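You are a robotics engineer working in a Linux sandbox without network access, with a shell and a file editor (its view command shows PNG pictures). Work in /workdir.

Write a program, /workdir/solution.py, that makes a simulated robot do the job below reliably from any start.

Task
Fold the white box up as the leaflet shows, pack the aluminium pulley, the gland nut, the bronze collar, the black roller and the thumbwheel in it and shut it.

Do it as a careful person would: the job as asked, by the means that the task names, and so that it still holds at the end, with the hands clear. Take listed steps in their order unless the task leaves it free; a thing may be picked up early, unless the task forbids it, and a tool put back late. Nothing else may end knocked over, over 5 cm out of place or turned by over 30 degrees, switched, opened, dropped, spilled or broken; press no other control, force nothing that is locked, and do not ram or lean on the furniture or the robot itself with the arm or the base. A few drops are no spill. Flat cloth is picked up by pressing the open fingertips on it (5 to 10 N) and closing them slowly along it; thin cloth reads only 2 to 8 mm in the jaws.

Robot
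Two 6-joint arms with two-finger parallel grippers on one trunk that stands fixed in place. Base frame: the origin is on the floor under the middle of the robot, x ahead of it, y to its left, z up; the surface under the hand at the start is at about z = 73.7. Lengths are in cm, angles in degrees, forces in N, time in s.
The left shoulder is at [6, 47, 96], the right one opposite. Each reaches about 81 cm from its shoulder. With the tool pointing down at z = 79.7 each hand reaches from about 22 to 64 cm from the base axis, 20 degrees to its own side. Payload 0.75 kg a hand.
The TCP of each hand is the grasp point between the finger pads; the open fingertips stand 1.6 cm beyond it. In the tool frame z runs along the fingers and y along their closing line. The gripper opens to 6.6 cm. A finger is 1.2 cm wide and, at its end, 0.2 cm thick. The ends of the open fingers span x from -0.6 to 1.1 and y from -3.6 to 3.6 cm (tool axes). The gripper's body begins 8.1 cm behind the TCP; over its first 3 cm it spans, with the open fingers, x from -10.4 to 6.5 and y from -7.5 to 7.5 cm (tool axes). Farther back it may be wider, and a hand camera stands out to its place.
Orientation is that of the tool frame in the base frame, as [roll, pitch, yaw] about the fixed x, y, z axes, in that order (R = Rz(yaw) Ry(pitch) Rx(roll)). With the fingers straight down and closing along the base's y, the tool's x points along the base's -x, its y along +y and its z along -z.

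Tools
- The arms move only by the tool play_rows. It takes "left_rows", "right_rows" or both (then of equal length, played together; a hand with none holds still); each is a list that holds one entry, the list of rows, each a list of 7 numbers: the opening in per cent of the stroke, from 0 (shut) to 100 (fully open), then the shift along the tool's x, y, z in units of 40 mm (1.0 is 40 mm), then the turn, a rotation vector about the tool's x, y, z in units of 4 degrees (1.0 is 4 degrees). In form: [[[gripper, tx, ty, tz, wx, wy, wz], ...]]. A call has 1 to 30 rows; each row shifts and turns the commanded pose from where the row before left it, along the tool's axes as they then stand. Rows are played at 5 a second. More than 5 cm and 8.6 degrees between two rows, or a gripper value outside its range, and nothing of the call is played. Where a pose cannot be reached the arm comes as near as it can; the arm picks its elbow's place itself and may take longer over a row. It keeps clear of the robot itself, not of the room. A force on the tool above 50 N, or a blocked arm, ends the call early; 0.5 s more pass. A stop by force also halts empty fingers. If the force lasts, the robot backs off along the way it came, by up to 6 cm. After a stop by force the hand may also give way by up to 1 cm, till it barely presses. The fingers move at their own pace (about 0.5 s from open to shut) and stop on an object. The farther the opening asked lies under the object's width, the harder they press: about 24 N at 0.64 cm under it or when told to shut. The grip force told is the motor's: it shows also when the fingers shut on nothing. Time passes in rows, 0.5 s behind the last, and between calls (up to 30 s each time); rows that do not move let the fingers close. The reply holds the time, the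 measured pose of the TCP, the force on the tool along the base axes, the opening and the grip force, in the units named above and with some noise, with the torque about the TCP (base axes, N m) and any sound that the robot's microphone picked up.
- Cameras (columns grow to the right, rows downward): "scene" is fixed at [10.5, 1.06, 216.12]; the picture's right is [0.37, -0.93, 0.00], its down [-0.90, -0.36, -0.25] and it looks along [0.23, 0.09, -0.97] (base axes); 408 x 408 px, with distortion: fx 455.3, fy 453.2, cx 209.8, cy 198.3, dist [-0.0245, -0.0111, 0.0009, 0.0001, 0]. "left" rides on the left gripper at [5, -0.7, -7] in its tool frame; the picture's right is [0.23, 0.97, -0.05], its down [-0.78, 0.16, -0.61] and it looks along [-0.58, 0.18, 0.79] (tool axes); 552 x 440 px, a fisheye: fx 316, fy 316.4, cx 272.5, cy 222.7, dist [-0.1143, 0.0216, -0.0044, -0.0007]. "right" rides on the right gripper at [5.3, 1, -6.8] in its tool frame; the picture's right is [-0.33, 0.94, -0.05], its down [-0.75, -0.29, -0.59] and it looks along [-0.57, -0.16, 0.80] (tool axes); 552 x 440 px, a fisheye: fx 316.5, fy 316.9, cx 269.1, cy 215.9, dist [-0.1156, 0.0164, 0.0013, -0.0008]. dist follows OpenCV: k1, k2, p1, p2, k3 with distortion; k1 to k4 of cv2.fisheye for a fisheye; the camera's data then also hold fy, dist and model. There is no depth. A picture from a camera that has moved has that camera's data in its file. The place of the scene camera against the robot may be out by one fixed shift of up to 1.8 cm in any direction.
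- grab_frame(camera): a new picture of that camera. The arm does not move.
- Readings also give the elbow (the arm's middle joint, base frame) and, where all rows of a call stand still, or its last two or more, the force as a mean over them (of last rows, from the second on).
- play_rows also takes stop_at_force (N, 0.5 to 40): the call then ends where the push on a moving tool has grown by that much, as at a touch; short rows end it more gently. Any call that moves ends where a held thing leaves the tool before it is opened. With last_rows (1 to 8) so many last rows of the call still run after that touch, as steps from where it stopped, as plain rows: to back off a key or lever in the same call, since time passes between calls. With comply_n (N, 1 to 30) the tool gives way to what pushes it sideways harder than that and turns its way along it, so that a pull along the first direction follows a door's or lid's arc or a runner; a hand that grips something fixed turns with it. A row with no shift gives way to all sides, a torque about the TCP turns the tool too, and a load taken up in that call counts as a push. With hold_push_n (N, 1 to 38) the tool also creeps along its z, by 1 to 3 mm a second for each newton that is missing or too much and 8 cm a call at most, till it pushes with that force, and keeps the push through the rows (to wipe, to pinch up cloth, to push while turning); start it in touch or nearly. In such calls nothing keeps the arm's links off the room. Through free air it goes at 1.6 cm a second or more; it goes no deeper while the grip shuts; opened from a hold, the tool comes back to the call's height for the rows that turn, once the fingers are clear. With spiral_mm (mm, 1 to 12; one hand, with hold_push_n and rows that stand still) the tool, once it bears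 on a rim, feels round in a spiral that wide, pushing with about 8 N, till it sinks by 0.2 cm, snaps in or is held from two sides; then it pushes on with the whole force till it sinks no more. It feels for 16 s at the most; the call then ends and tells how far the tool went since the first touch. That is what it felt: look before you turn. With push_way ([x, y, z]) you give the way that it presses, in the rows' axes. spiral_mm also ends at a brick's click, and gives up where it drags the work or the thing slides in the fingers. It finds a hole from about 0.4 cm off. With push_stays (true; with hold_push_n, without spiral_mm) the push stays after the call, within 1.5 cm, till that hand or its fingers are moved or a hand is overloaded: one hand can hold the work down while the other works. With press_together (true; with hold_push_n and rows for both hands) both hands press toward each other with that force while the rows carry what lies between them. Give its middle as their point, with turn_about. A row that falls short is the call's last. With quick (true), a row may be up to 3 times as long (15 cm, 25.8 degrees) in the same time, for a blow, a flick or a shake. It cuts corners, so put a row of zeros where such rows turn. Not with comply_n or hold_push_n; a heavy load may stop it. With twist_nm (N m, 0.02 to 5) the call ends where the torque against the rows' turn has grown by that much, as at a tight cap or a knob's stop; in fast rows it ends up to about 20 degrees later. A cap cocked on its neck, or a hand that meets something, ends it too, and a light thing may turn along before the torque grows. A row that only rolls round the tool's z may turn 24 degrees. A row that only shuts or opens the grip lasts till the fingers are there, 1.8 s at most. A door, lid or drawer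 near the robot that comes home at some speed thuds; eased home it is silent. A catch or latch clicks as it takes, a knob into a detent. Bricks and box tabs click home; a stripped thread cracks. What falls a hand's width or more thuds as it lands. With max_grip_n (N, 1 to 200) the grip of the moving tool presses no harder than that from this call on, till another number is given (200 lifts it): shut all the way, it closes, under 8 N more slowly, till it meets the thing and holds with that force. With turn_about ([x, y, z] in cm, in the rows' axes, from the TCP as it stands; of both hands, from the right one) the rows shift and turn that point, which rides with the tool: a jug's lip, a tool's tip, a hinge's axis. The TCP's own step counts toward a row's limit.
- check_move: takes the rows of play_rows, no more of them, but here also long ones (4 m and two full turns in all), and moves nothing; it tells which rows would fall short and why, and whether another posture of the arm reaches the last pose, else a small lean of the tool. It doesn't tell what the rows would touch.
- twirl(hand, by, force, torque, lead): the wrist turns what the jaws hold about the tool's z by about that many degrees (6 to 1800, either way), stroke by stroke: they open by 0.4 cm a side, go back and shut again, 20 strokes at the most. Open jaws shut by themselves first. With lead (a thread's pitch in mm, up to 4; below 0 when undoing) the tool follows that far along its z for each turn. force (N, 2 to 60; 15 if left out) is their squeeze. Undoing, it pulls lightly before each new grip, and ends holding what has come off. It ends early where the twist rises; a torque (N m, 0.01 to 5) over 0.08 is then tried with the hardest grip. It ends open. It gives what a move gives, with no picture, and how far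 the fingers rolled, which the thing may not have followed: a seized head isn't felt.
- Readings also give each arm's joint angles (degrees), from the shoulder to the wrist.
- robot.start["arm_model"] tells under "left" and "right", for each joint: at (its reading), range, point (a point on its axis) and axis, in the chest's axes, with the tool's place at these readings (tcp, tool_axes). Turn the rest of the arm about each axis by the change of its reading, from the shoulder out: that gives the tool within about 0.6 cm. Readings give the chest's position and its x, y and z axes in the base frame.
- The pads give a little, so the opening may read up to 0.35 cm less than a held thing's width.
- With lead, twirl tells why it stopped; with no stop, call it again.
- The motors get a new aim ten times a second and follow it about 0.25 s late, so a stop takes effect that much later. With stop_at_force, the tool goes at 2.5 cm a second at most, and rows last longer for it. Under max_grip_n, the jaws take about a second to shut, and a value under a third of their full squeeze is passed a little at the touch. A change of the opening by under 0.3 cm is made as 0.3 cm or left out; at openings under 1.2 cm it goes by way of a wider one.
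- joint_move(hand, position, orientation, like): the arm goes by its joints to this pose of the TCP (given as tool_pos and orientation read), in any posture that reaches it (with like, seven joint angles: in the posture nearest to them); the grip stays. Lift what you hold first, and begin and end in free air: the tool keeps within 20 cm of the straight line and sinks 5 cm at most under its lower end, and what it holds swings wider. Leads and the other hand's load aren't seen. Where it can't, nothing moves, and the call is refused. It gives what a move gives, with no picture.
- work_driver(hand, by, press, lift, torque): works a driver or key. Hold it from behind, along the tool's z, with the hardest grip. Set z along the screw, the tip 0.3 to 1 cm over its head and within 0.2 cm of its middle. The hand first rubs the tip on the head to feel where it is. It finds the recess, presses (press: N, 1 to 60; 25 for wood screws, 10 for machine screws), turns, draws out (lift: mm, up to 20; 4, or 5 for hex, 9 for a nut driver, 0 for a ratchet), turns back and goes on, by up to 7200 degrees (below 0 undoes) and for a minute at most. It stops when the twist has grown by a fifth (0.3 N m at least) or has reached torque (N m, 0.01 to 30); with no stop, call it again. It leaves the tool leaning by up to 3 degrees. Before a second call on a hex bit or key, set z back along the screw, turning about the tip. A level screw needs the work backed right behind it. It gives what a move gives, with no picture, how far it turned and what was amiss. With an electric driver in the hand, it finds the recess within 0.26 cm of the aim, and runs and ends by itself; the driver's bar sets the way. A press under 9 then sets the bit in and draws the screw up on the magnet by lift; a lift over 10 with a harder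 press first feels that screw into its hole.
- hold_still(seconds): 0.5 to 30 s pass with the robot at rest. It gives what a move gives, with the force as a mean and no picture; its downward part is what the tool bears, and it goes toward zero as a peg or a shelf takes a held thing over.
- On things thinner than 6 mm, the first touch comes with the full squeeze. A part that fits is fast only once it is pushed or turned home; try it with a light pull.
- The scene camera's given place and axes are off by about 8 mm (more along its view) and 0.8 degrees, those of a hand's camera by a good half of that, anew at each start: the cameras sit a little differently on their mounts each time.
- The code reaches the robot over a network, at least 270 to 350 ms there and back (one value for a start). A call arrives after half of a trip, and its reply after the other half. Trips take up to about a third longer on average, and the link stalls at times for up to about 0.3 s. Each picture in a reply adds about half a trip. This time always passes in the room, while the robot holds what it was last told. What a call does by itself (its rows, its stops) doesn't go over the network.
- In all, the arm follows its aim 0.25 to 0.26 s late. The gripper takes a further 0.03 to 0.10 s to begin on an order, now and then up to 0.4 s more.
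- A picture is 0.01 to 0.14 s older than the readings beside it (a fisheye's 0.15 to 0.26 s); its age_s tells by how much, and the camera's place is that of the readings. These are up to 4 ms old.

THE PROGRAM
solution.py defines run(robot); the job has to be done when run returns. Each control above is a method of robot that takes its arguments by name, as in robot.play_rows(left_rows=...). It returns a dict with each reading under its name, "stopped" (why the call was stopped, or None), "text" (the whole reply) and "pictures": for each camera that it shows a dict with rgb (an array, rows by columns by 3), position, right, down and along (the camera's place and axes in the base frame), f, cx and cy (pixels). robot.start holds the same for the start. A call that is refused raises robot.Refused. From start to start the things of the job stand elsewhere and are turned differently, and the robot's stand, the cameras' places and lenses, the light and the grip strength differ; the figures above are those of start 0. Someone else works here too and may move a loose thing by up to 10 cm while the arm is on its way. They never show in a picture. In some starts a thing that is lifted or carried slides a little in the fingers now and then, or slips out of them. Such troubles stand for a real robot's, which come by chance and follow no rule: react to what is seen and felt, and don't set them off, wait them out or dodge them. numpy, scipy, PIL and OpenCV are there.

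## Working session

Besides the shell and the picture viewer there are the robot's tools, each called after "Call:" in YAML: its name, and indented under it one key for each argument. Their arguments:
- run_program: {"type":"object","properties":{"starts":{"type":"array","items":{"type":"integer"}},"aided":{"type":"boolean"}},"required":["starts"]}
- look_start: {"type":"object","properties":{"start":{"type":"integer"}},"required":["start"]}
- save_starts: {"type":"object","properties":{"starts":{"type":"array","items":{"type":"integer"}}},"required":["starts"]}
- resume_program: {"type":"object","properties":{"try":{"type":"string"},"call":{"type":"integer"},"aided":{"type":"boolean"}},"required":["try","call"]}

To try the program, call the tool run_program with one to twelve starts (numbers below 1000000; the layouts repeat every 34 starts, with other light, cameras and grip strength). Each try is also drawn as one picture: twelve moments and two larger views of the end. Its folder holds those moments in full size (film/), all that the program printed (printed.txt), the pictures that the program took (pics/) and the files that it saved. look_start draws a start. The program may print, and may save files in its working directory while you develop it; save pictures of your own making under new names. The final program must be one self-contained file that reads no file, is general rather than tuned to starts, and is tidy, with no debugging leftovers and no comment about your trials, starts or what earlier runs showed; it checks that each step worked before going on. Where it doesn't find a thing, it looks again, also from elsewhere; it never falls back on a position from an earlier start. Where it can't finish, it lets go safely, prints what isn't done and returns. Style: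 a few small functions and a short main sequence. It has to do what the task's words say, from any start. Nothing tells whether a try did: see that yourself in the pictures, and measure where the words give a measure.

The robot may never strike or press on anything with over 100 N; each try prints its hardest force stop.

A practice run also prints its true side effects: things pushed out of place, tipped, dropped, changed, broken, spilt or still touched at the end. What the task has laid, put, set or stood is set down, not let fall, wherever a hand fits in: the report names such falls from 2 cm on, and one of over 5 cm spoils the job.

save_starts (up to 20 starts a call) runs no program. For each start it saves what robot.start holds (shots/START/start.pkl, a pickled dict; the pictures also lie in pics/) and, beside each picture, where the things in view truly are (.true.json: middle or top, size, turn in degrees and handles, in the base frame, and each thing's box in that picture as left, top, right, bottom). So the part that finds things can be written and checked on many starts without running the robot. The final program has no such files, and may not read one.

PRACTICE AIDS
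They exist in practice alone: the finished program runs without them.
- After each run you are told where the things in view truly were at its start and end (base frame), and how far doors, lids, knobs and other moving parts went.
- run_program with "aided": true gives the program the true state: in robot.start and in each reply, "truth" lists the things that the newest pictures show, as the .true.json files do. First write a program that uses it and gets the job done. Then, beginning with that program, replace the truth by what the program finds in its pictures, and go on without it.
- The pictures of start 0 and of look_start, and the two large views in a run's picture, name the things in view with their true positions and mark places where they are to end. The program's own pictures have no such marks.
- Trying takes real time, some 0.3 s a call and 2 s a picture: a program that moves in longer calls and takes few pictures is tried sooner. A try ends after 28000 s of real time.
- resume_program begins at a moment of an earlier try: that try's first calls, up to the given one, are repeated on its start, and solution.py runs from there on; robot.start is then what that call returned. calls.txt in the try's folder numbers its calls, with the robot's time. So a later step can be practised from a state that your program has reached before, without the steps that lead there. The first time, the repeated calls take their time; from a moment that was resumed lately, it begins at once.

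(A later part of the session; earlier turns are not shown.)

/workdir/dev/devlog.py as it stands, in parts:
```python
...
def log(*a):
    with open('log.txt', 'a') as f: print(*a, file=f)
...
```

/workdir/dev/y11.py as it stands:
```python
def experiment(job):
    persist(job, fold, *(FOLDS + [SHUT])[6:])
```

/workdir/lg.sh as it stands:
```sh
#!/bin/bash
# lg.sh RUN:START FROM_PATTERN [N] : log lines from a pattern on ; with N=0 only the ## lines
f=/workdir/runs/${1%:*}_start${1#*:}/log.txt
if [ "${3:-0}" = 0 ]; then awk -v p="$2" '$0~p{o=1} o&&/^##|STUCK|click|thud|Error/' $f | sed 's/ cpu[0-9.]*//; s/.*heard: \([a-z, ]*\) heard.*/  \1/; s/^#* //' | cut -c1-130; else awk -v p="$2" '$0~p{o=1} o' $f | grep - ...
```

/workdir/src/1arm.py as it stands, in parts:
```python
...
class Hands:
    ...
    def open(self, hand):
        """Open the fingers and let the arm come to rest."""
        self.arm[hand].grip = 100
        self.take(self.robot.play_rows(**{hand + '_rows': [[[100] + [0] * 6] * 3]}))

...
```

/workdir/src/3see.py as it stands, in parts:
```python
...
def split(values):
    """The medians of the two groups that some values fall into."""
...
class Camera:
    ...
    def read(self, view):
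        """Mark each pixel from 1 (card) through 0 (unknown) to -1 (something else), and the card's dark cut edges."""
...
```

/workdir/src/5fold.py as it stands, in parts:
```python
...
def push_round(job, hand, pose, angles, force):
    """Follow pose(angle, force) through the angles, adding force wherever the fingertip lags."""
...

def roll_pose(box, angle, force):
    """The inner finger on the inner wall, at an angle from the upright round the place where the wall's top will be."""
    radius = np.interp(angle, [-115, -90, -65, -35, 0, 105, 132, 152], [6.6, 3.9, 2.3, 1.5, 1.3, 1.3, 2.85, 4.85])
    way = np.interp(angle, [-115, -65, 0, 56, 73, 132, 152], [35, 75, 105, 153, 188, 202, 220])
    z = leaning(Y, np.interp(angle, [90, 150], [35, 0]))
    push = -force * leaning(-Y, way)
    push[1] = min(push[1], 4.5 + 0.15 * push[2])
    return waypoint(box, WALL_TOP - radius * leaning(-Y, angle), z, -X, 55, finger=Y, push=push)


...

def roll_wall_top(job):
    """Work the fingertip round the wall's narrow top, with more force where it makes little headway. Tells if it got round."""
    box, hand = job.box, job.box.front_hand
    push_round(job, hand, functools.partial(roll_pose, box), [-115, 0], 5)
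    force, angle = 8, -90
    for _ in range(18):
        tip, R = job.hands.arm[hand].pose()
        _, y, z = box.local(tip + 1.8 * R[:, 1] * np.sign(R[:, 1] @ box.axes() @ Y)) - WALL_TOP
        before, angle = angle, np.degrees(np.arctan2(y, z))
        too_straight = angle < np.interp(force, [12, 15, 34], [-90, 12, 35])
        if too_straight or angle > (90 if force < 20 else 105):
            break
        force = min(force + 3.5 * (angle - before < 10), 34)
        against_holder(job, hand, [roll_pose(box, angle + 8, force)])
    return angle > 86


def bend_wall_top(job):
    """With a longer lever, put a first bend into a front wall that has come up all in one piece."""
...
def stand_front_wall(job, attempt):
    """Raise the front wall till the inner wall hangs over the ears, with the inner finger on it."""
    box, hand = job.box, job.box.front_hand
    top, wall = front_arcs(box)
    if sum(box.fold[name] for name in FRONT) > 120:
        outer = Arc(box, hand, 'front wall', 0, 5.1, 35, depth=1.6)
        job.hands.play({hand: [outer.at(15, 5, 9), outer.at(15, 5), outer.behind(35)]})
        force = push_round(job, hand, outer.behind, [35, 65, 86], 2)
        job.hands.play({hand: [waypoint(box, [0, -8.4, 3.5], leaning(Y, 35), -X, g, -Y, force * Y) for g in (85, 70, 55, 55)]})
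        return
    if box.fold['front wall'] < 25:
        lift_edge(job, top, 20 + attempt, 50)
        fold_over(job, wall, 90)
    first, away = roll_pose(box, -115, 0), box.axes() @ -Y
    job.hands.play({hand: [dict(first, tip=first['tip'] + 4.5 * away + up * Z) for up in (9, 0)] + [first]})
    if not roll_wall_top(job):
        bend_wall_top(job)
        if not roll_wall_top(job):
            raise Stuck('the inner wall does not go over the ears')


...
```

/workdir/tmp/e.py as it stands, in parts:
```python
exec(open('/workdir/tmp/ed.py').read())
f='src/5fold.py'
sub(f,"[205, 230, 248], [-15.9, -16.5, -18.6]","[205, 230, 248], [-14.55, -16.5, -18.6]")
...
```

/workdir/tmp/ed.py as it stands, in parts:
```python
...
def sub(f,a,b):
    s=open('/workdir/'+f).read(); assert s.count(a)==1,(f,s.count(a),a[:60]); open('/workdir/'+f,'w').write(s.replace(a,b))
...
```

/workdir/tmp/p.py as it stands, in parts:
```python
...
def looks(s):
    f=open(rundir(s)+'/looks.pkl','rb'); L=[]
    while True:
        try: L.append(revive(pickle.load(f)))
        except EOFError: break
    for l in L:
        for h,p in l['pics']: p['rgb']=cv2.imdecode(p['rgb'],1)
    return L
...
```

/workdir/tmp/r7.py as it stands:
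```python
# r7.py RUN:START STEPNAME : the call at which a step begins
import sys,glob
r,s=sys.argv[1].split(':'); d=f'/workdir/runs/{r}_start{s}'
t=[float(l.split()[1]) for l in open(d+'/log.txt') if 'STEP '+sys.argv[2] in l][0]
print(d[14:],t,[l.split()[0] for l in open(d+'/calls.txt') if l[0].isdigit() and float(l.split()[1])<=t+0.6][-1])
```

```bash
cd /workdir && cat > tmp/roll.py <<'EOF'
import sys,glob,pickle,numpy as np
def load(p):
    f=open(p,'rb'); R=[]
    while True:
        try: R.append(pickle.load(f))
        except EOFError: return R
for run in sys.argv[1:]:
  for d in sorted(glob.glob(f'/workdir/runs/{run}_start*')):
    L=open(d+'/log.txt').read().split('\n')
    ts=[float(l.split()[1]) for l in L if 'STEP front wall' in l]
    if not ts: continue
    g=[l for l in load(d+'/looks.pkl') if l['kind']=='glance' and float(l['t'])>ts[0]][0]
    b=g['state']['box']; c,s=np.cos(b['yaw']),np.sin(b['yaw']); A=np.array([[c,-s,0],[s,c,0],[0,0,1]])*[b['way'],1,1]
    h=b['front_hand']; out=[]; on=0
    for r in load(d+'/rec.pkl'):
        if r['t']<float(g['t']): continue
        a=r[h]; tip,R=a['pose']; push=a['push']@A
        if abs(a['w']-3.65)<0.3 and push[2]<0:
            on=1
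            p=(tip+1.8*R[:,1]*np.sign(R[:,1]@A[:,1])-b['middle'])@A-[0,-8.15,5.1]
            tr=r['truth']
            if p[2]>-1: out.append(f"{p[1]:.2f},{p[2]:.1f}@{np.linalg.norm(push):.0f}"+(f"({tr['T']:.0f},{tr['I']:.0f})" if 'T' in tr else ''))
        elif on and a['w']<2.5: break
    print(d[-12:].replace('_start',':'),' '.join(out))
EOF
python tmp/roll.py 057 074 | cut -c1-400
```

```text
057:112 0.24,1.4@4(14,19) 0.60,1.4@6(18,21) 0.79,1.2@7(24,26) 0.96,1.1@10(29,30) 1.07,0.9@13(35,31) 1.20,0.7@17(46,31) 1.21,0.1@22(74,31) 1.10,-0.4@22(94,31)
057:113 0.14,1.5@4(7,24) 0.45,1.4@6(12,30) 0.63,1.3@6(16,36) 0.74,1.1@9(21,40) 0.88,1.0@12(28,42) 1.07,0.8@16(41,42) 1.20,0.4@18(56,42) 1.17,-0.0@18(79,41) 0.97,-0.5@18(97,40)
057:114 0.27,1.4@4(5,25) 0.54,1.3@6(10,34) 0.68,1.2@7(13,38) 0.75,1.1@9(15,42) 0.87,1.0@12(18,46) 0.93,0.9@16(24,46) 1.06,0.7@20(33,46) 1.17,-0.0@25(66,46) 0.94,-0.6@26(88,47)
057:115 0.28,1.5@4(6,29) 0.53,1.4@6(9,36) 0.68,1.3@7(12,41) 0.71,1.2@9(14,45) 0.82,1.1@12(16,49) 0.96,0.9@16(24,51) 1.09,0.7@17(35,51) 1.24,0.3@18(50,51) 0.98,-0.3@18(79,48)
057:116 0.25,1.5@4(5,29) 0.54,1.3@6(10,38) 0.64,1.2@7(13,43) 0.74,1.1@9(15,47) 0.84,1.0@12(20,50) 0.98,0.8@16(29,50) 1.20,0.4@18(46,50) 1.20,-0.1@18(66,50) 1.02,-0.6@18(88,48)
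057:117 0.14,1.5@4(6,22) 0.51,1.4@6(10,28) 0.64,1.3@7(13,33) 0.77,1.2@10(16,38) 0.85,1.1@13(18,41) 0.93,1.0@16(22,44) 1.15,0.6@21(36,44) 0.87,-0.2@22(75,41) 0.92,-0.4@22(83,40)
057:118 0.25,1.4@4(4,27) 0.56,1.3@6(6,31) 0.75,1.2@7(10,37) 0.90,1.1@9(14,44) 1.01,0.9@13(17,49) 1.19,0.8@17(25,49) 1.37,0.4@22(43,49) 1.20,-0.3@22(72,49) 1.13,-0.7@22(87,49)
057:119 0.17,1.5@4(6,18) 0.43,1.4@6(12,24) 0.58,1.3@6(15,28) 0.65,1.3@9(17,30) 0.70,1.2@12(19,32) 0.78,1.1@14(22,33) 0.90,1.0@18(30,34) 1.06,0.8@22(41,34) 1.01,0.2@25(73,34) 1.00,-0.4@26(96,33)
057:120 0.46,1.4@4(7,28) 0.78,1.2@6(12,37) 0.93,1.1@7(16,43) 1.03,1.0@10(18,47) 1.18,0.8@14(27,50) 1.34,0.5@15(40,50) 1.38,0.3@15(50,50) 1.21,-0.3@18(79,48) 1.20,-0.8@18(97,47)
057:121 -0.29,1.3@4(6,2) -0.28,1.3@5(6,2) -0.28,1.3@5(6,2) -0.24,1.3@6(7,3) -0.25,1.3@7(7,3) -0.26,1.2@8(7,3) -0.41,1.0@9(4,2) -0.44,0.9@7(4,2) -0.44,0.9@8(3,2) -0.45,0.9@8(3,2) -0.45,0.9@8(3,2) -0.45,0.9@8(3,2) -0.45,0.9@8(3,2) -0.48,0.9@8(3,2) -0.48,0.9@7(3,2) -0.47,0.9@7(3,2) -0.48,0.9@7(3,2) -0.48,0.9@7(3,2) -0.48,0.9@7(3,2) 0.64,1.3@4(7,3) 0.66,1.3@5(7,3) 0.69,1.3@5(8,3) 0.73,1.3@6(9,4) 0.67,
057:122 -0.13,1.3@4(3,2) -0.13,1.1@5(4,2) -0.16,1.0@6(4,2) -0.14,1.0@7(4,2) -0.09,1.0@8(5,2) -0.19,0.5@11(3,2) -0.25,0.5@11(2,2) -0.36,0.5@10(2,2) -0.43,0.6@7(2,2) -0.50,0.6@6(2,2) -0.50,0.7@6(2,2) -0.45,0.9@6(2,2) -0.33,0.8@8(2,2) -0.29,0.7@9(2,2) -0.25,0.7@9(2,2) -0.30,0.5@11(2,2) -0.34,0.5@9(2,2) -0.38,0.6@8(2,2) -0.46,0.6@7(2,2) 0.56,1.3@4(5,2) 0.59,1.3@5(6,2) 0.57,1.1@6(6,2) 0.58,1.1@7(6,2) 0
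057:123 0.25,1.4@4(6,23) 0.45,1.3@6(10,29) 0.59,1.3@8(12,32) 0.74,1.2@11(16,39) 0.86,1.0@15(20,42) 0.97,0.9@19(27,42) 1.17,0.5@23(45,42) 0.94,-0.2@25(77,41) 0.98,-0.5@26(88,44)
074:171 0.13,1.4@4(9,11) 0.23,1.0@6(13,11) 0.22,1.0@8(14,11) 0.23,0.9@10(16,11) 0.19,0.8@13(16,11) 0.14,0.6@15(15,11) 0.13,0.6@18(15,11) 0.13,0.6@20(15,11) 0.34,1.5@4(32,12) 0.79,1.2@6(34,12) 1.12,1.0@7(44,14) 1.27,0.8@8(51,16) 1.41,0.5@12(63,19) 1.41,0.3@11(69,19) 1.46,0.1@15(79,19) 1.15,-0.2@18(94,20)
074:172 0.13,1.4@4(5,34) 0.61,1.3@6(6,36) 0.80,1.2@7(10,44) 0.93,1.1@10(13,51) 1.03,0.9@13(16,57) 1.06,0.8@18(18,61) 1.13,0.6@22(22,68) 0.97,0.2@26(22,95) 0.84,-0.0@25(22,115) 0.69,-0.0@26(22,118) 0.64,-0.0@29(21,117) 0.58,-0.0@32(21,117) 0.59,-0.0@34(21,117) 0.57,-0.0@34(21,117) 0.57,-0.0@34(21,117) 0.57,-0.0@34(21,117) 0.57,-0.0@34(21,118) 0.57,-0.0@34(21,118) 0.56,-0.0@34(21,118)
074:176 0.22,1.4@4(5,23) 0.52,1.3@6(10,32) 0.68,1.2@7(14,37) 0.78,1.1@10(16,41) 0.94,0.9@13(22,44) 1.12,0.7@17(33,44) 1.24,0.4@18(45,44) 1.12,-0.2@18(75,41)
```

```bash
cd /workdir && python tmp/roll.py 063 064 066 | sed 's/\([0-9]\)\.\([0-9]\)[0-9],/\1.\2,/g' | cut -c1-230
```

```text
063:124 0.2,1.4@4 0.4,1.3@6 0.5,1.2@7 0.6,1.1@9 0.7,1.0@12 0.7,0.9@16 0.9,0.7@19 1.1,0.3@22 0.9,-0.4@22
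063:125 0.1,1.3@4 0.2,1.2@6 0.3,1.2@8 0.4,1.2@10 0.4,1.1@13 0.4,1.1@16 0.5,1.0@18 0.5,1.0@22 0.6,0.9@26 0.6,0.8@28 0.8,0.4@30 0.7,-0.3@34
063:126 0.1,1.4@4 0.3,1.4@5 0.4,1.3@6 0.5,1.2@8 0.6,1.2@11 0.6,1.1@14 0.7,1.0@17 0.9,0.9@21 1.0,0.6@27 0.9,-0.2@29 0.9,-0.7@29
063:127 0.1,1.5@4 0.6,1.5@6 0.7,1.4@7 0.9,1.2@9 1.0,1.1@13 1.1,0.9@16 1.2,0.7@21 1.0,-0.1@26 1.1,-0.5@26
063:128 0.2,1.5@4 0.6,1.4@6 0.8,1.3@7 1.0,1.1@10 1.0,1.0@13 1.2,0.8@17 1.3,0.5@18 1.0,-0.3@22 1.1,-0.8@22
063:129 0.0,1.4@4 0.1,1.2@6 0.2,1.1@8 0.2,1.1@10 0.2,1.1@12 0.2,1.1@15 0.3,1.0@17 0.3,1.0@20 0.1,1.5@4 0.4,1.4@6 0.7,1.3@7 1.0,1.1@8 1.1,0.9@11 1.1,0.6@15 0.8,-0.0@18
063:131 0.2,1.4@4 0.4,1.3@6 0.5,1.3@8 0.6,1.2@11 0.7,1.1@14 0.8,0.9@18 1.0,0.7@22 1.2,0.1@25 0.9,-0.3@26
063:132 0.1,1.3@4 0.3,1.3@6 0.4,1.2@6 0.5,1.2@8 0.6,1.1@11 0.6,1.1@14 0.6,1.0@17 0.7,0.9@21 0.8,0.9@24 1.0,0.6@29 0.9,-0.2@32 0.9,-0.6@32
063:133 -0.0,1.5@4 0.1,1.3@6 0.1,1.2@8 0.1,1.1@10 0.1,1.1@12 0.1,1.1@14 0.1,1.0@17 0.0,1.6@4 0.3,1.3@6 0.5,1.2@7 0.6,1.0@7 0.8,0.9@10 0.9,0.7@14 1.0,0.4@18 0.9,-0.2@18
063:134 0.0,1.4@4 0.2,1.4@5 0.3,1.3@7 0.4,1.2@10 0.5,1.1@13 0.6,1.0@17 0.8,0.7@21 0.8,0.1@24 0.7,-0.4@26
063:135 0.2,1.4@4 0.5,1.2@6 0.7,1.1@7 0.8,1.1@10 0.9,1.0@13 0.9,0.9@16 1.1,0.6@21 1.1,0.1@22 1.1,-0.1@22 0.9,-0.4@22
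064:136 0.0,1.4@4 0.2,1.3@6 0.3,1.3@7 0.4,1.2@10 0.5,1.2@13 0.6,1.1@16 0.7,0.9@20 0.8,0.8@25 0.7,0.2@30 0.7,-0.2@32 0.8,-0.4@32
064:137 0.2,1.4@4 0.4,1.3@6 0.6,1.2@6 0.7,1.1@9 0.8,1.0@12 0.9,0.9@16 1.0,0.6@20 1.1,0.4@22 1.0,-0.1@22 1.0,-0.5@22
064:138 0.1,1.5@4 0.4,1.4@6 0.5,1.3@6 0.6,1.2@9 0.7,1.2@12 0.7,1.0@15 0.8,0.9@19 0.9,0.7@23 0.9,0.1@29
064:139 0.2,1.5@4 0.6,1.4@6 0.7,1.3@7 0.9,1.1@10 1.0,1.0@13 1.1,0.9@17 1.3,0.6@22 1.0,-0.2@22 1.0,-0.2@22 1.0,-0.3@25 1.0,-0.6@29
064:140 0.2,1.4@4 0.5,1.3@6 0.7,1.2@7 0.8,1.1@9 0.9,1.0@13 1.0,0.8@16 1.2,0.4@22 1.0,-0.3@22 1.1,-0.9@22
064:141 0.2,1.4@4 0.6,1.3@6 0.8,1.2@7 0.9,1.1@7 1.0,0.9@10 1.2,0.7@14 1.3,0.5@15 1.3,0.2@18 1.0,-0.4@18
064:142 0.3,1.5@4 0.6,1.3@6 0.7,1.2@7 0.9,1.0@10 1.1,0.9@13 1.2,0.6@15 1.3,0.4@15 1.2,-0.3@18
064:143 0.2,1.4@4 0.4,1.3@6 0.5,1.3@6 0.7,1.2@8 0.7,1.1@11 0.8,1.0@15 0.9,0.9@19 1.2,0.5@23 1.0,-0.3@26 1.0,-0.9@25
064:144 0.1,1.4@4 0.3,1.3@5 0.5,1.2@8 0.6,1.1@11 0.7,1.1@14 0.8,0.9@18 1.0,0.6@19 1.2,0.2@22 1.1,-0.5@22
064:145 0.1,1.3@4 0.3,1.2@6 0.4,1.1@8 0.5,1.1@11 0.5,1.0@14 0.7,0.9@17 0.8,0.7@21 1.0,0.3@24 1.0,-0.4@26
064:159 0.1,1.4@4 0.2,1.3@6 0.2,1.1@8 0.2,1.0@11 0.1,0.9@13 0.1,0.8@15 -0.1,0.4@18 0.1,1.6@4 0.7,1.4@6 1.1,1.2@7 1.4,0.9@8 1.4,0.8@8 1.4,0.6@12 1.3,0.1@15 1.0,-0.2@15
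064:164 0.2,1.6@4 0.4,1.5@6 0.5,1.3@8 0.6,1.2@11 0.8,1.1@15 0.8,1.0@18 0.9,0.8@22 1.0,0.3@28 0.8,-0.6@29
066:146 0.2,1.5@4 0.5,1.3@6 0.7,1.2@6 0.9,1.1@9 1.0,0.9@13 1.2,0.6@17 1.2,0.4@18 1.0,-0.2@18
066:147 0.1,1.4@4 0.4,1.3@6 0.5,1.2@6 0.6,1.1@9 0.7,1.0@12 0.8,0.9@15 1.0,0.6@19 1.1,0.2@22 0.9,-0.6@22
066:148 0.1,1.5@4 0.3,1.4@6 0.5,1.3@7 0.6,1.2@9 0.7,1.1@12 0.8,1.0@16 0.9,0.9@19 1.0,0.3@24 0.8,-0.5@25
066:149 0.4,1.5@4 0.8,1.3@6 1.0,1.1@7 1.2,1.0@8 1.3,0.8@11 1.4,0.5@15 1.2,-0.2@18
066:150 0.3,1.5@4 0.5,1.3@6 0.6,1.3@7 0.8,1.2@9 0.9,1.0@12 0.9,0.9@16 1.1,0.6@20 1.2,0.2@22 1.0,-0.5@22
066:151 0.3,1.4@4 0.5,1.3@6 0.6,1.2@9 0.7,1.1@12 0.9,1.0@15 1.0,0.9@19 1.2,0.3@24 1.0,-0.3@26 1.1,-0.6@26
066:152 0.2,1.4@4 0.4,1.2@6 0.6,1.2@6 0.6,1.1@9 0.7,1.0@12 0.7,0.9@15 0.8,0.8@19 1.1,0.3@23 0.9,-0.6@26
066:153 0.2,1.5@4 0.5,1.4@6 0.6,1.3@7 0.8,1.1@9 0.9,1.0@12 1.0,0.9@16 1.2,0.5@21 1.0,-0.3@22
066:154 0.2,1.4@4 0.5,1.2@6 0.6,1.1@7 0.7,1.0@10 0.8,0.9@13 0.9,0.7@17 1.1,0.4@18 1.0,-0.0@18
066:155 0.1,1.5@4 0.4,1.4@6 0.5,1.4@6 0.5,1.3@9 0.6,1.3@11 0.7,1.2@14 0.8,1.0@18 0.9,0.9@22 1.0,0.5@27 0.8,-0.2@29 0.9,-0.5@29
066:156 0.3,1.4@4 0.5,1.3@6 0.6,1.3@7 0.7,1.2@9 0.8,1.1@12 0.9,1.0@16 1.0,0.8@19 1.1,0.2@25 1.0,-0.4@25
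066:157 0.1,1.4@4 0.4,1.3@6 0.5,1.3@6 0.6,1.2@9 0.7,1.1@11 0.7,1.1@14 0.9,0.9@18 1.0,0.7@22 1.2,0.3@25 1.1,-0.4@26
```

```bash
cd /workdir && sed -e 's/if p\[2\]>-1: out/if p[2]<0.3: out/' -e "s/elif on and a\['w'\]<2.5: break/elif on and a['w']<2.5:\n            out.append(f\"w{a['w']:.1f}({r['truth']['T']:.0f},{r['truth']['I']:.0f})\"); on=2\n        elif on==2: break/" -e 's/{p\[1\]:.2f},{p\[2\]:.1f}@/{p[2]:.1f}@/' tmp/roll.py > tmp/roll2.py && python tmp/roll2.py 057 074 | cut -c1-330
```

```text
057:112 0.1@22(74,31) -0.4@22(94,31) -1.7@11(98,47) -2.9@12(97,62) -3.3@11(97,62) -3.6@11(97,62) w1.5(75,95) w0.8(70,110) w1.4(75,105) w1.4(80,100) w1.4(81,100) w1.3(81,99)
057:113 -0.0@18(79,41) -0.5@18(97,40) -1.9@11(98,53) -3.0@11(97,62) -3.4@9(97,62) -3.7@9(97,62) w0.8(70,110) w1.4(71,109) w1.4(81,99) w1.4(81,99) w1.4(82,99)
057:114 -0.0@25(66,46) -0.6@26(88,47) -1.8@11(97,49) -2.9@11(98,62) -3.4@10(97,62) -3.7@9(97,62) w1.3(72,101) w0.8(70,110) w1.4(74,106) w1.4(81,99) w1.4(81,99) w1.4(81,99)
057:115 0.3@18(50,51) -0.3@18(79,48) -1.9@11(97,52) -3.0@10(97,62) -3.4@8(97,62) -3.7@8(97,62) w0.8(70,110) w1.4(74,106) w1.4(81,99) w1.4(81,99) w1.3(81,99)
057:116 -0.1@18(66,50) -0.6@18(88,48) -2.1@11(97,52) -3.1@9(97,58) -3.7@8(97,62) -3.9@6(97,62) w0.8(70,110) w1.4(71,110) w1.4(80,100) w1.4(80,100) w1.4(80,100)
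057:117 -0.2@22(75,41) -0.4@22(83,40) -1.8@11(97,48) -3.0@11(97,62) -3.5@10(97,62) -3.8@9(97,62) w0.8(70,110) w1.5(74,106) w1.5(80,100) w1.4(80,100) w1.3(80,100)
057:118 -0.3@22(72,49) -0.7@22(87,49) -2.0@11(86,65) -3.1@10(93,68) -3.5@8(93,68) -3.8@7(93,68) w1.9(86,78) w1.7(80,87) w1.5(76,94) w1.3(72,100) w0.8(74,106) w1.4(76,105) w1.4(77,104) w1.4(79,101) w1.4(80,100)
057:119 0.2@25(73,34) -0.4@26(96,33) -1.8@11(98,47) -3.2@12(97,62) -3.6@9(97,62) -3.9@9(97,62) w0.8(70,110) w1.4(71,110) w1.4(80,100) w1.4(80,100) w1.3(80,100)
057:120 0.3@15(50,50) -0.3@18(79,48) -0.8@18(97,47) -2.0@11(97,55) -3.0@10(97,62) -3.4@9(97,62) -3.8@9(97,62) w0.8(70,110) w1.4(74,106) w1.4(81,99) w1.4(81,99) w1.3(81,99)
057:121 
057:122 
057:123 -0.2@25(77,41) -0.5@26(88,44) -1.8@11(97,48) -3.0@11(97,62) -3.4@9(97,62) -3.8@8(97,62) w0.8(70,110) w1.4(70,110) w1.4(81,100) w1.4(81,100) w1.3(81,99)
074:171 0.1@15(79,19) -0.2@18(94,20) -2.0@11(98,51) -3.1@10(97,62) -3.5@9(97,62) -3.9@9(97,62) w0.8(70,110) w1.5(75,106) w1.5(80,100) w1.5(80,100) w1.4(80,100)
074:172 0.2@26(22,95) -0.0@25(22,115) -0.0@26(22,118) -0.0@29(21,117) -0.0@32(21,117) -0.0@34(21,117) -0.0@34(21,117) -0.0@34(21,117) -0.0@34(21,117) -0.0@34(21,118) -0.0@34(21,118) -0.0@34(21,118) -2.0@11(20,134) -2.8@10(22,134) -3.3@10(26,134) -3.6@10(30,132) w0.8(57,123) w1.4(57,122) w1.4(58,121) w1.4(59,120) w1.3(60,120)
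074:176 -0.2@18(75,41) -2.1@11(97,48) -3.1@10(97,58) -3.6@8(97,61) -4.0@7(97,62) w0.8(70,110) w1.4(71,110) w1.4(81,100) w1.4(81,100) w1.4(81,100)
```

```bash
cd /workdir && ./lg.sh 063:125 'STEP front wall' 40 | tail -24; cat tmp/ed.py; for s in 063:125 063:132 064:136 063:128 064:139 064:159; do python tmp/r7.py $s 'front wall'; done
```

```text
693 r[-0.0 -9.4 5.4] e[-0.07 0.20 0.04] F[-8 -9 6] w3.6
694 r[-0.0 -9.3 5.3] e[-0.02 -0.03 0.01] F[-9 -11 8] w3.6
698 r[-0.0 -9.1 5.2] e[-0.01 -0.10 0.00] F[-5 -10 14] w3.6
700 l[0.3 4.8 0.5] e[0.20 0.05 0.02] F[-2 6 28] w3.3
701 r[-0.0 -8.9 5.0] e[0.01 -0.14 -0.03] F[-6 -8 20] w3.7
703 r[-0.0 -8.8 4.9] e[0.01 -0.16 -0.09] F[-4 -4 23] w3.8
704 r[0.0 -8.7 4.5] e[0.02 -0.06 -0.33] F[-2 -1 20] w3.8
705 r[-0.0 -8.8 3.8] e[0.07 -0.41 -0.62] F[-2 1 20] w3.8
708 r[0.4 -8.2 3.0] e[0.44 -0.35 0.13] F[-7 -5 13] w3.6
709 r[0.5 -8.2 2.0] e[0.57 -0.48 0.01] F[-7 -5 10] w3.6
710 r[0.5 -8.0 1.7] e[0.59 -0.30 0.17] F[-6 -4 11] w3.6
712 r[0.6 -7.9 1.4] e[0.62 -0.11 0.36] F[-7 -4 11] w3.6
714 r[0.5 -7.5 1.6] e[0.42 0.37 0.24] F[10 21 -8] w1.9
716 l[0.3 4.7 0.6] e[0.16 -0.07 0.11] F[2 -9 24] w3.3
718 r[0.5 -7.7 1.7] e[0.51 0.22 0.34] F[4 29 -10] w1.4
720 r[0.5 -8.0 1.7] e[0.55 -0.08 0.31] F[1 29 -10] w0.8
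722 r[0.5 -8.0 1.6] e[0.53 -0.14 0.20] F[0 0 -1] w1.2  stopped in row 6 (left hand): the force on the tool passed its limit at 50 N (the readings are 
   STUCK stopped in row 6 (left hand): the force on the tool passed its limit at 50 N (the readings are from after the stop); the commanded pose is no
725 r[-0.7 -9.0 11.1] e[0.30 0.25 -0.28] F[9 9 -3] w6.6
727 r[-14.1 -38.1 31.0] e[0.36 0.22 0.22] F[7 2 3] w6.6
728 l[-0.4 9.2 9.0] e[0.10 -0.39 -0.24] F[6 -7 -5] w3.3
731 l[1.4 48.1 31.0] e[0.36 -0.19 0.19] F[6 -1 5] w3.3
## 744 look p59 box[35.5 -3.8 9.3] F=88 T=93 I=90 cpu2.6
749 l[0.1 4.9 10.7] e[0.04 0.29 0.40] F[-6 9 3] w6.6
import re
def sub(f,a,b):
    s=open('/workdir/'+f).read(); assert s.count(a)==1,(f,s.count(a),a[:60]); open('/workdir/'+f,'w').write(s.replace(a,b))
def redef(f,name,new):
    s=open('/workdir/'+f).read(); m=re.search(r'^( *)(def|class) '+name+r'\b.*?\n(?=\n*(?:\Z|(?!\1 ) *\S))',s,re.M|re.S); assert m,name
    open('/workdir/'+f,'w').write(s[:m.start()]+(new.strip('\n')+'\n' if new else '')+(s[m.end():] if new else s[m.end():].lstrip('\n')))
063_start125 650.0 318
063_start132 598.0 294
064_start136 601.0 295
063_start128 711.0 342
064_start139 589.0 290
064_start159 733.0 360
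```

```bash
cd /workdir && cd tmp && cat > e1.py <<'EOF'
from ed import *
f='src/5fold.py'
sub(f,"def roll_pose(box, angle, force):","def roll_pose(box, angle, force, near=1.3):")
sub(f,"[6.6, 3.9, 2.3, 1.5, 1.3, 1.3, 2.85, 4.85]","[6.6, 3.9, 2.3, near + 0.2, near, near, 2.85, 4.85]")
sub(f,"def roll_wall_top(job):","def roll_wall_top(job, near):")
sub(f,"    push_round(job, hand, functools.partial(roll_pose, box), [-115, 0], 5)","    push_round(job, hand, functools.partial(roll_pose, box, near=near), [-115, 0], 5)")
sub(f,"np.interp(force, [12, 15, 34], [-90, 12, 35])","np.interp(force, [12, 15, 40], [-90, 10, 35])")
sub(f,"(angle - before < 10), 34)","(angle - before < 10), 40)")
sub(f,"[roll_pose(box, angle + 8, force)]","[roll_pose(box, angle + 8, force, near)]")
sub(f,"""    if not roll_wall_top(job):
        bend_wall_top(job)
        if not roll_wall_top(job):""","""    if not roll_wall_top(job, 1.1):
        bend_wall_top(job)
        if not roll_wall_top(job, 1.3):""")
EOF
python e1.py && cd .. && python tmp/r7.py 057:120 'front wall'; python tmp/r7.py 057:115 'front wall'; python tmp/r7.py 074:171 'front wall'; python mky.py dev/y11.py 'front wall' 074:172 063:125 063:132 064:136 063:128 064:139 064:159 057:121 057:122 074:176 057:120 057:115 074:171; ls -la solution.py
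```

```text
057_start120 577.0 292
057_start115 645.0 318
074_start171 574.0 279
-rw-r--r-- 1 agent agent 251067 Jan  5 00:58 solution.py
```

Call:
resume_program:
  try: "074_start172"
  call: 301
  aided: true

```text
start 172: the program ran to its end; ended at 717 s after 58 calls; force stops 0; side effects: none; picture: runs/075_start172/film.png
truly, at the start (base frame, cm): white box middle [43.5, -9.0, 73.6], turned 3.0 degrees; aluminium pulley middle [35.1, 35.2, 74.3], turned -86.0 degrees; white box inside top [43.5, -8.8, 73.7], turned 3.0 degrees; gland nut middle [46.6, -33.7, 74.3], turned 94.0 degrees; bronze collar middle [60.1, 27.3, 74.4], turned 71.0 degrees; black roller middle [39.0, -37.5, 74.3], turned 106.0 degrees; thumbwheel middle [32.3, -27.4, 74.3], turned 126.0 degrees; white box left back ear middle [30.2, 0.9, 73.6], turned to 0.0 degrees (shut 90.0, open 0.0); white box left lid wing middle [30.6, 11.5, 73.6], turned to 0.0 degrees (shut 90.0, open 0.0); white box back wall middle [42.9, 1.7, 73.6], turned to -0.0 degrees (shut 90.0, open 0.0); white box lid middle [42.3, 11.9, 73.6], turned to 0.0 degrees (shut 90.0, open 0.0); white box left side middle [30.8, -9.7, 73.6], turned to 0.0 degrees (shut 90.0, open 0.0); white box inner wall middle [44.5, -25.4, 73.6], turned to -0.0 degrees (shut 90.0, open 0.0); white box wall top middle [44.3, -22.6, 73.6], turned to -0.0 degrees (shut 90.0, open 0.0); white box lid flap middle [41.7, 21.6, 73.6], turned to 0.0 degrees (shut 90.0, open 0.0); white box front wall middle [44.1, -19.7, 73.6], turned to -0.0 degrees (shut 90.0, open 0.0)
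truly, at the end (base frame, cm): white box middle [36.0, -4.5, 73.6], turned 12.0 degrees; aluminium pulley middle [53.3, 44.7, 74.3], turned -37.0 degrees; white box inside top [35.9, -4.4, 73.7], turned 12.0 degrees; gland nut middle [46.1, -41.6, 74.3], turned 37.0 degrees; bronze collar middle [60.1, 27.3, 74.4], turned 71.0 degrees; black roller middle [39.0, -37.5, 74.3], turned 106.0 degrees; thumbwheel middle [34.0, -43.6, 74.3], turned 83.0 degrees; white box lid flap middle [29.6, 25.5, 73.6], turned to 0.0 degrees (shut 90.0, open 0.0); white box wall top middle [37.6, -12.2, 78.7], turned to 90.1 degrees (shut 90.0, open 0.0); white box lid middle [31.6, 15.9, 73.6], turned to 0.0 degrees (shut 90.0, open 0.0); white box right lid wing middle [43.0, 18.7, 73.6], turned to 0.2 degrees (shut 90.0, open 0.0); white box front wall middle [37.6, -12.6, 76.1], turned to 89.4 degrees (shut 90.0, open 0.0); white box inner wall middle [37.5, -11.9, 76.2], turned to 89.1 degrees (shut 90.0, open 0.0); white box left lid wing middle [20.2, 13.8, 73.6], turned to 0.1 degrees (shut 90.0, open 0.0)
truly, parts that move: white box left back ear turns from 90 (shut) to 0 (open) degrees: 0 at the start, -77 to 161.4 on the way, 84.6 at the end; white box left lid wing turns from 90 (shut) to 0 (open) degrees: 0 at the start, 0 to 0.1 on the way, 0.1 at the end; white box back wall turns from 90 (shut) to 0 (open) degrees: -0 at the start, -4.3 to 0.6 on the way, -0 at the end; white box lid turns from 90 (shut) to 0 (open) degrees: 0 at the start, -0.1 to 4 on the way, 0 at the end; white box left side turns from 90 (shut) to 0 (open) degrees: 0 at the start, 0 to 160.8 on the way, 90.1 at the end; white box inner wall turns from 90 (shut) to 0 (open) degrees: -0 at the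 start, -0 to 110.8 on the way, 89.1 at the end; white box wall top turns from 90 (shut) to 0 (open) degrees: -0 at the start, -0.2 to 97.2 on the way, 90.1 at the end; white box lid flap turns from 90 (shut) to 0 (open) degrees: 0 at the start, 0 to 0 on the way, 0 at the end
```

```bash
cd /workdir && python tmp/roll.py 075 | cut -c1-500; python tmp/roll2.py 075 | cut -c1-400
```

```text
075:172 0.31,1.4@4(6,34) 0.74,1.2@6(10,43) 0.89,1.1@7(13,48) 0.94,0.9@10(16,54) 1.02,0.8@14(18,58) 1.09,0.7@18(22,60) 1.16,0.5@22(31,60) 0.86,-0.1@26(66,60) 0.77,-0.0@26(67,54) 0.74,-0.1@29(69,54) 0.73,-0.1@32(70,54) 0.70,-0.1@36(70,54) 0.64,-0.2@40(71,54) 0.65,-0.2@40(72,54) 0.68,-0.2@40(74,54)
075:172 -0.1@26(66,60) -0.0@26(67,54) -0.1@29(69,54) -0.1@32(70,54) -0.1@36(70,54) -0.2@40(71,54) -0.2@40(72,54) -0.2@40(74,54) -2.0@11(97,60) -2.8@9(97,62) -3.2@9(97,62) -3.6@9(97,62) -3.6@11(97,62) -3.6@12(97,62) w0.8(69,111) w1.4(74,106) w1.4(81,99) w1.4(83,97) w1.3(84,97)
```

Call:
resume_program:
  try: "063_start125"
  call: 318
  aided: true

```text
start 125: the program ran to its end; ended at 765 s after 60 calls; force stops 0; side effects: none; picture: runs/076_start125/film.png
truly, at the start (base frame, cm): white box middle [38.5, -10.9, 73.3], turned 44.0 degrees; aluminium pulley middle [53.2, -46.7, 74.1], turned -54.0 degrees; white box inside top [38.4, -10.8, 73.5], turned 44.0 degrees; gland nut middle [22.7, 31.5, 74.1], turned 167.0 degrees; bronze collar middle [46.3, -36.1, 74.2], turned 9.0 degrees; black roller middle [57.1, -34.9, 74.1], turned 37.0 degrees; thumbwheel middle [42.7, 21.6, 74.0], turned -33.0 degrees; white box left front ear middle [36.8, -27.4, 73.3], turned to -0.0 degrees (shut 90.0, open 0.0); white box lid middle [24.0, 4.2, 73.3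], turned to -0.0 degrees (shut 90.0, open 0.0); white box left side middle [29.3, -19.7, 73.3], turned to 0.0 degrees (shut 90.0, open 0.0); white box back wall middle [31.1, -3.2, 73.3], turned to -0.0 degrees (shut 90.0, open 0.0); white box right lid wing middle [32.1, 12.5, 73.3], turned to 0.0 degrees (shut 90.0, open 0.0); white box right back ear middle [40.2, 5.6, 73.3], turned to 0.0 degrees (shut 90.0, open 0.0); white box wall top middle [48.0, -20.7, 73.3], turned to -0.0 degrees (shut 90.0, open 0.0); white box lid flap middle [17.2, 11.2, 73.3], turned to 0.0 degrees (shut 90.0, open 0.0); white box front wall middle [45.9, -18.6, 73.3], turned to -0.0 degrees (shut 90.0, open 0.0)
truly, at the end (base frame, cm): white box middle [36.0, -3.4, 73.3], turned 10.0 degrees; aluminium pulley middle [53.2, -46.7, 74.1], turned -54.0 degrees; white box inside top [35.9, -3.2, 73.5], turned 10.0 degrees; gland nut middle [43.8, 54.4, 74.1], turned -79.0 degrees; bronze collar middle [46.3, -36.1, 74.2], turned 9.0 degrees; black roller middle [57.1, -34.9, 74.1], turned 37.0 degrees; thumbwheel middle [62.0, 30.7, 74.0], turned -15.0 degrees; white box lid flap middle [30.8, 26.9, 73.3], turned to 0.0 degrees (shut 90.0, open 0.0); white box lid middle [32.5, 17.2, 73.3], turned to -0.1 degrees (shut 90.0, open 0.0); white box wall top middle [37.3, -11.1, 78.4], turned to 90.1 degrees (shut 90.0, open 0.0); white box right lid wing middle [43.9, 19.5, 73.3], turned to 0.2 degrees (shut 90.0, open 0.0); white box left lid wing middle [20.9, 15.6, 73.3], turned to 0.1 degrees (shut 90.0, open 0.0); white box front wall middle [37.3, -11.5, 75.9], turned to 89.4 degrees (shut 90.0, open 0.0)
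truly, parts that move: white box left front ear turns from 90 (shut) to 0 (open) degrees: -0 at the start, -77.5 to 161.6 on the way, 89.6 at the end; white box lid turns from 90 (shut) to 0 (open) degrees: -0 at the start, -0.1 to 2.8 on the way, -0.1 at the end; white box left side turns from 90 (shut) to 0 (open) degrees: 0 at the start, 0 to 160.9 on the way, 90 at the end; white box back wall turns from 90 (shut) to 0 (open) degrees: -0 at the start, -3.5 to 0.9 on the way, 0.1 at the end; white box right lid wing turns from 90 (shut) to 0 (open) degrees: 0 at the start, 0 to 0.2 on the way, 0.2 at the end; white box right back ear turns from 90 (shut) to 0 (open) degrees: 0 at the start, -78 to 159.7 on the way, 85.3 at the end; white box wall top turns from 90 (shut) to 0 (open) degrees: -0 at the start, -0.3 to 97.8 on the way, 90.1 at the end; white box lid flap turns from 90 (shut) to 0 (open) degrees: 0 at the start, 0 to 0 on the way, 0 at the end
```

Call:
resume_program:
  try: "064_start136"
  call: 295
  aided: true

```text
start 136: the program ran to its end; ended at 862 s after 132 calls; force stops 0; side effects: none; picture: runs/077_start136/film.png
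truly, at the start (base frame, cm): white box middle [41.6, 4.1, 73.8], turned 7.0 degrees; aluminium pulley middle [50.1, -24.2, 74.6], turned -140.0 degrees; white box inside top [41.6, 4.3, 74.0], turned 7.0 degrees; gland nut middle [44.2, -33.2, 74.6], turned 104.0 degrees; bronze collar middle [39.8, 51.4, 74.7], turned -133.0 degrees; black roller middle [59.6, -29.4, 74.6], turned 151.0 degrees; thumbwheel middle [25.9, 40.6, 74.5], turned 42.0 degrees; white box left back ear middle [27.7, 13.1, 73.8], turned to 0.0 degrees (shut 90.0, open 0.0); white box back wall middle [40.3, 14.8, 73.8], turned to -0.0 degrees (shut 90.0, open 0.0); white box left lid wing middle [27.4, 23.8, 73.8], turned to 0.0 degrees (shut 90.0, open 0.0); white box lid middle [39.0, 24.9, 73.8], turned to 0.0 degrees (shut 90.0, open 0.0); white box left side middle [29.0, 2.5, 73.8], turned to 0.0 degrees (shut 90.0, open 0.0); white box left front ear middle [30.4, -8.1, 73.8], turned to -0.0 degrees (shut 90.0, open 0.0); white box inner wall middle [43.7, -12.2, 73.8], turned to -0.0 degrees (shut 90.0, open 0.0); white box wall top middle [43.3, -9.4, 73.8], turned to -0.0 degrees (shut 90.0, open 0.0); white box front wall middle [43.0, -6.5, 73.8], turned to -0.0 degrees (shut 90.0, open 0.0)
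truly, at the end (base frame, cm): white box middle [36.0, -1.0, 73.8], turned -4.0 degrees; aluminium pulley middle [50.1, -24.2, 74.6], turned -140.0 degrees; white box inside top [36.0, -0.9, 74.0], turned -4.0 degrees; gland nut middle [44.2, -33.2, 74.6], turned 104.0 degrees; bronze collar middle [39.8, 51.4, 74.7], turned -133.0 degrees; black roller middle [59.6, -29.4, 74.6], turned 151.0 degrees; thumbwheel middle [27.5, 58.3, 74.5], turned 131.0 degrees; white box lid flap middle [38.4, 29.6, 73.8], turned to 0.1 degrees (shut 90.0, open 0.0); white box left lid wing middle [26.0, 21.1, 73.8], turned to 0.1 degrees (shut 90.0, open 0.0); white box lid middle [37.6, 19.8, 73.8], turned to -0.0 degrees (shut 90.0, open 0.0); white box wall top middle [35.4, -8.9, 79.0], turned to 82.9 degrees (shut 90.0, open 0.0)
truly, parts that move: white box left back ear turns from 90 (shut) to 0 (open) degrees: 0 at the start, -76.8 to 160.4 on the way, 85.1 at the end; white box back wall turns from 90 (shut) to 0 (open) degrees: -0 at the start, -0.7 to 1.4 on the way, 0 at the end; white box left lid wing turns from 90 (shut) to 0 (open) degrees: 0 at the start, 0 to 0.1 on the way, 0.1 at the end; white box lid turns from 90 (shut) to 0 (open) degrees: 0 at the start, -0.2 to 1.3 on the way, -0 at the end; white box left side turns from 90 (shut) to 0 (open) degrees: 0 at the start, 0 to 160.7 on the way, 91.5 at the end; white box left front ear turns from 90 (shut) to 0 (open) degrees: -0 at the start, -76.8 to 159 on the way, 89.6 at the end; white box inner wall turns from 90 (shut) to 0 (open) degrees: -0 at the start, -0 to 131.9 on the way, 96.3 at the end; white box wall top turns from 90 (shut) to 0 (open) degrees: -0 at the start, -0.3 to 97 on the way, 82.9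 at the end
```

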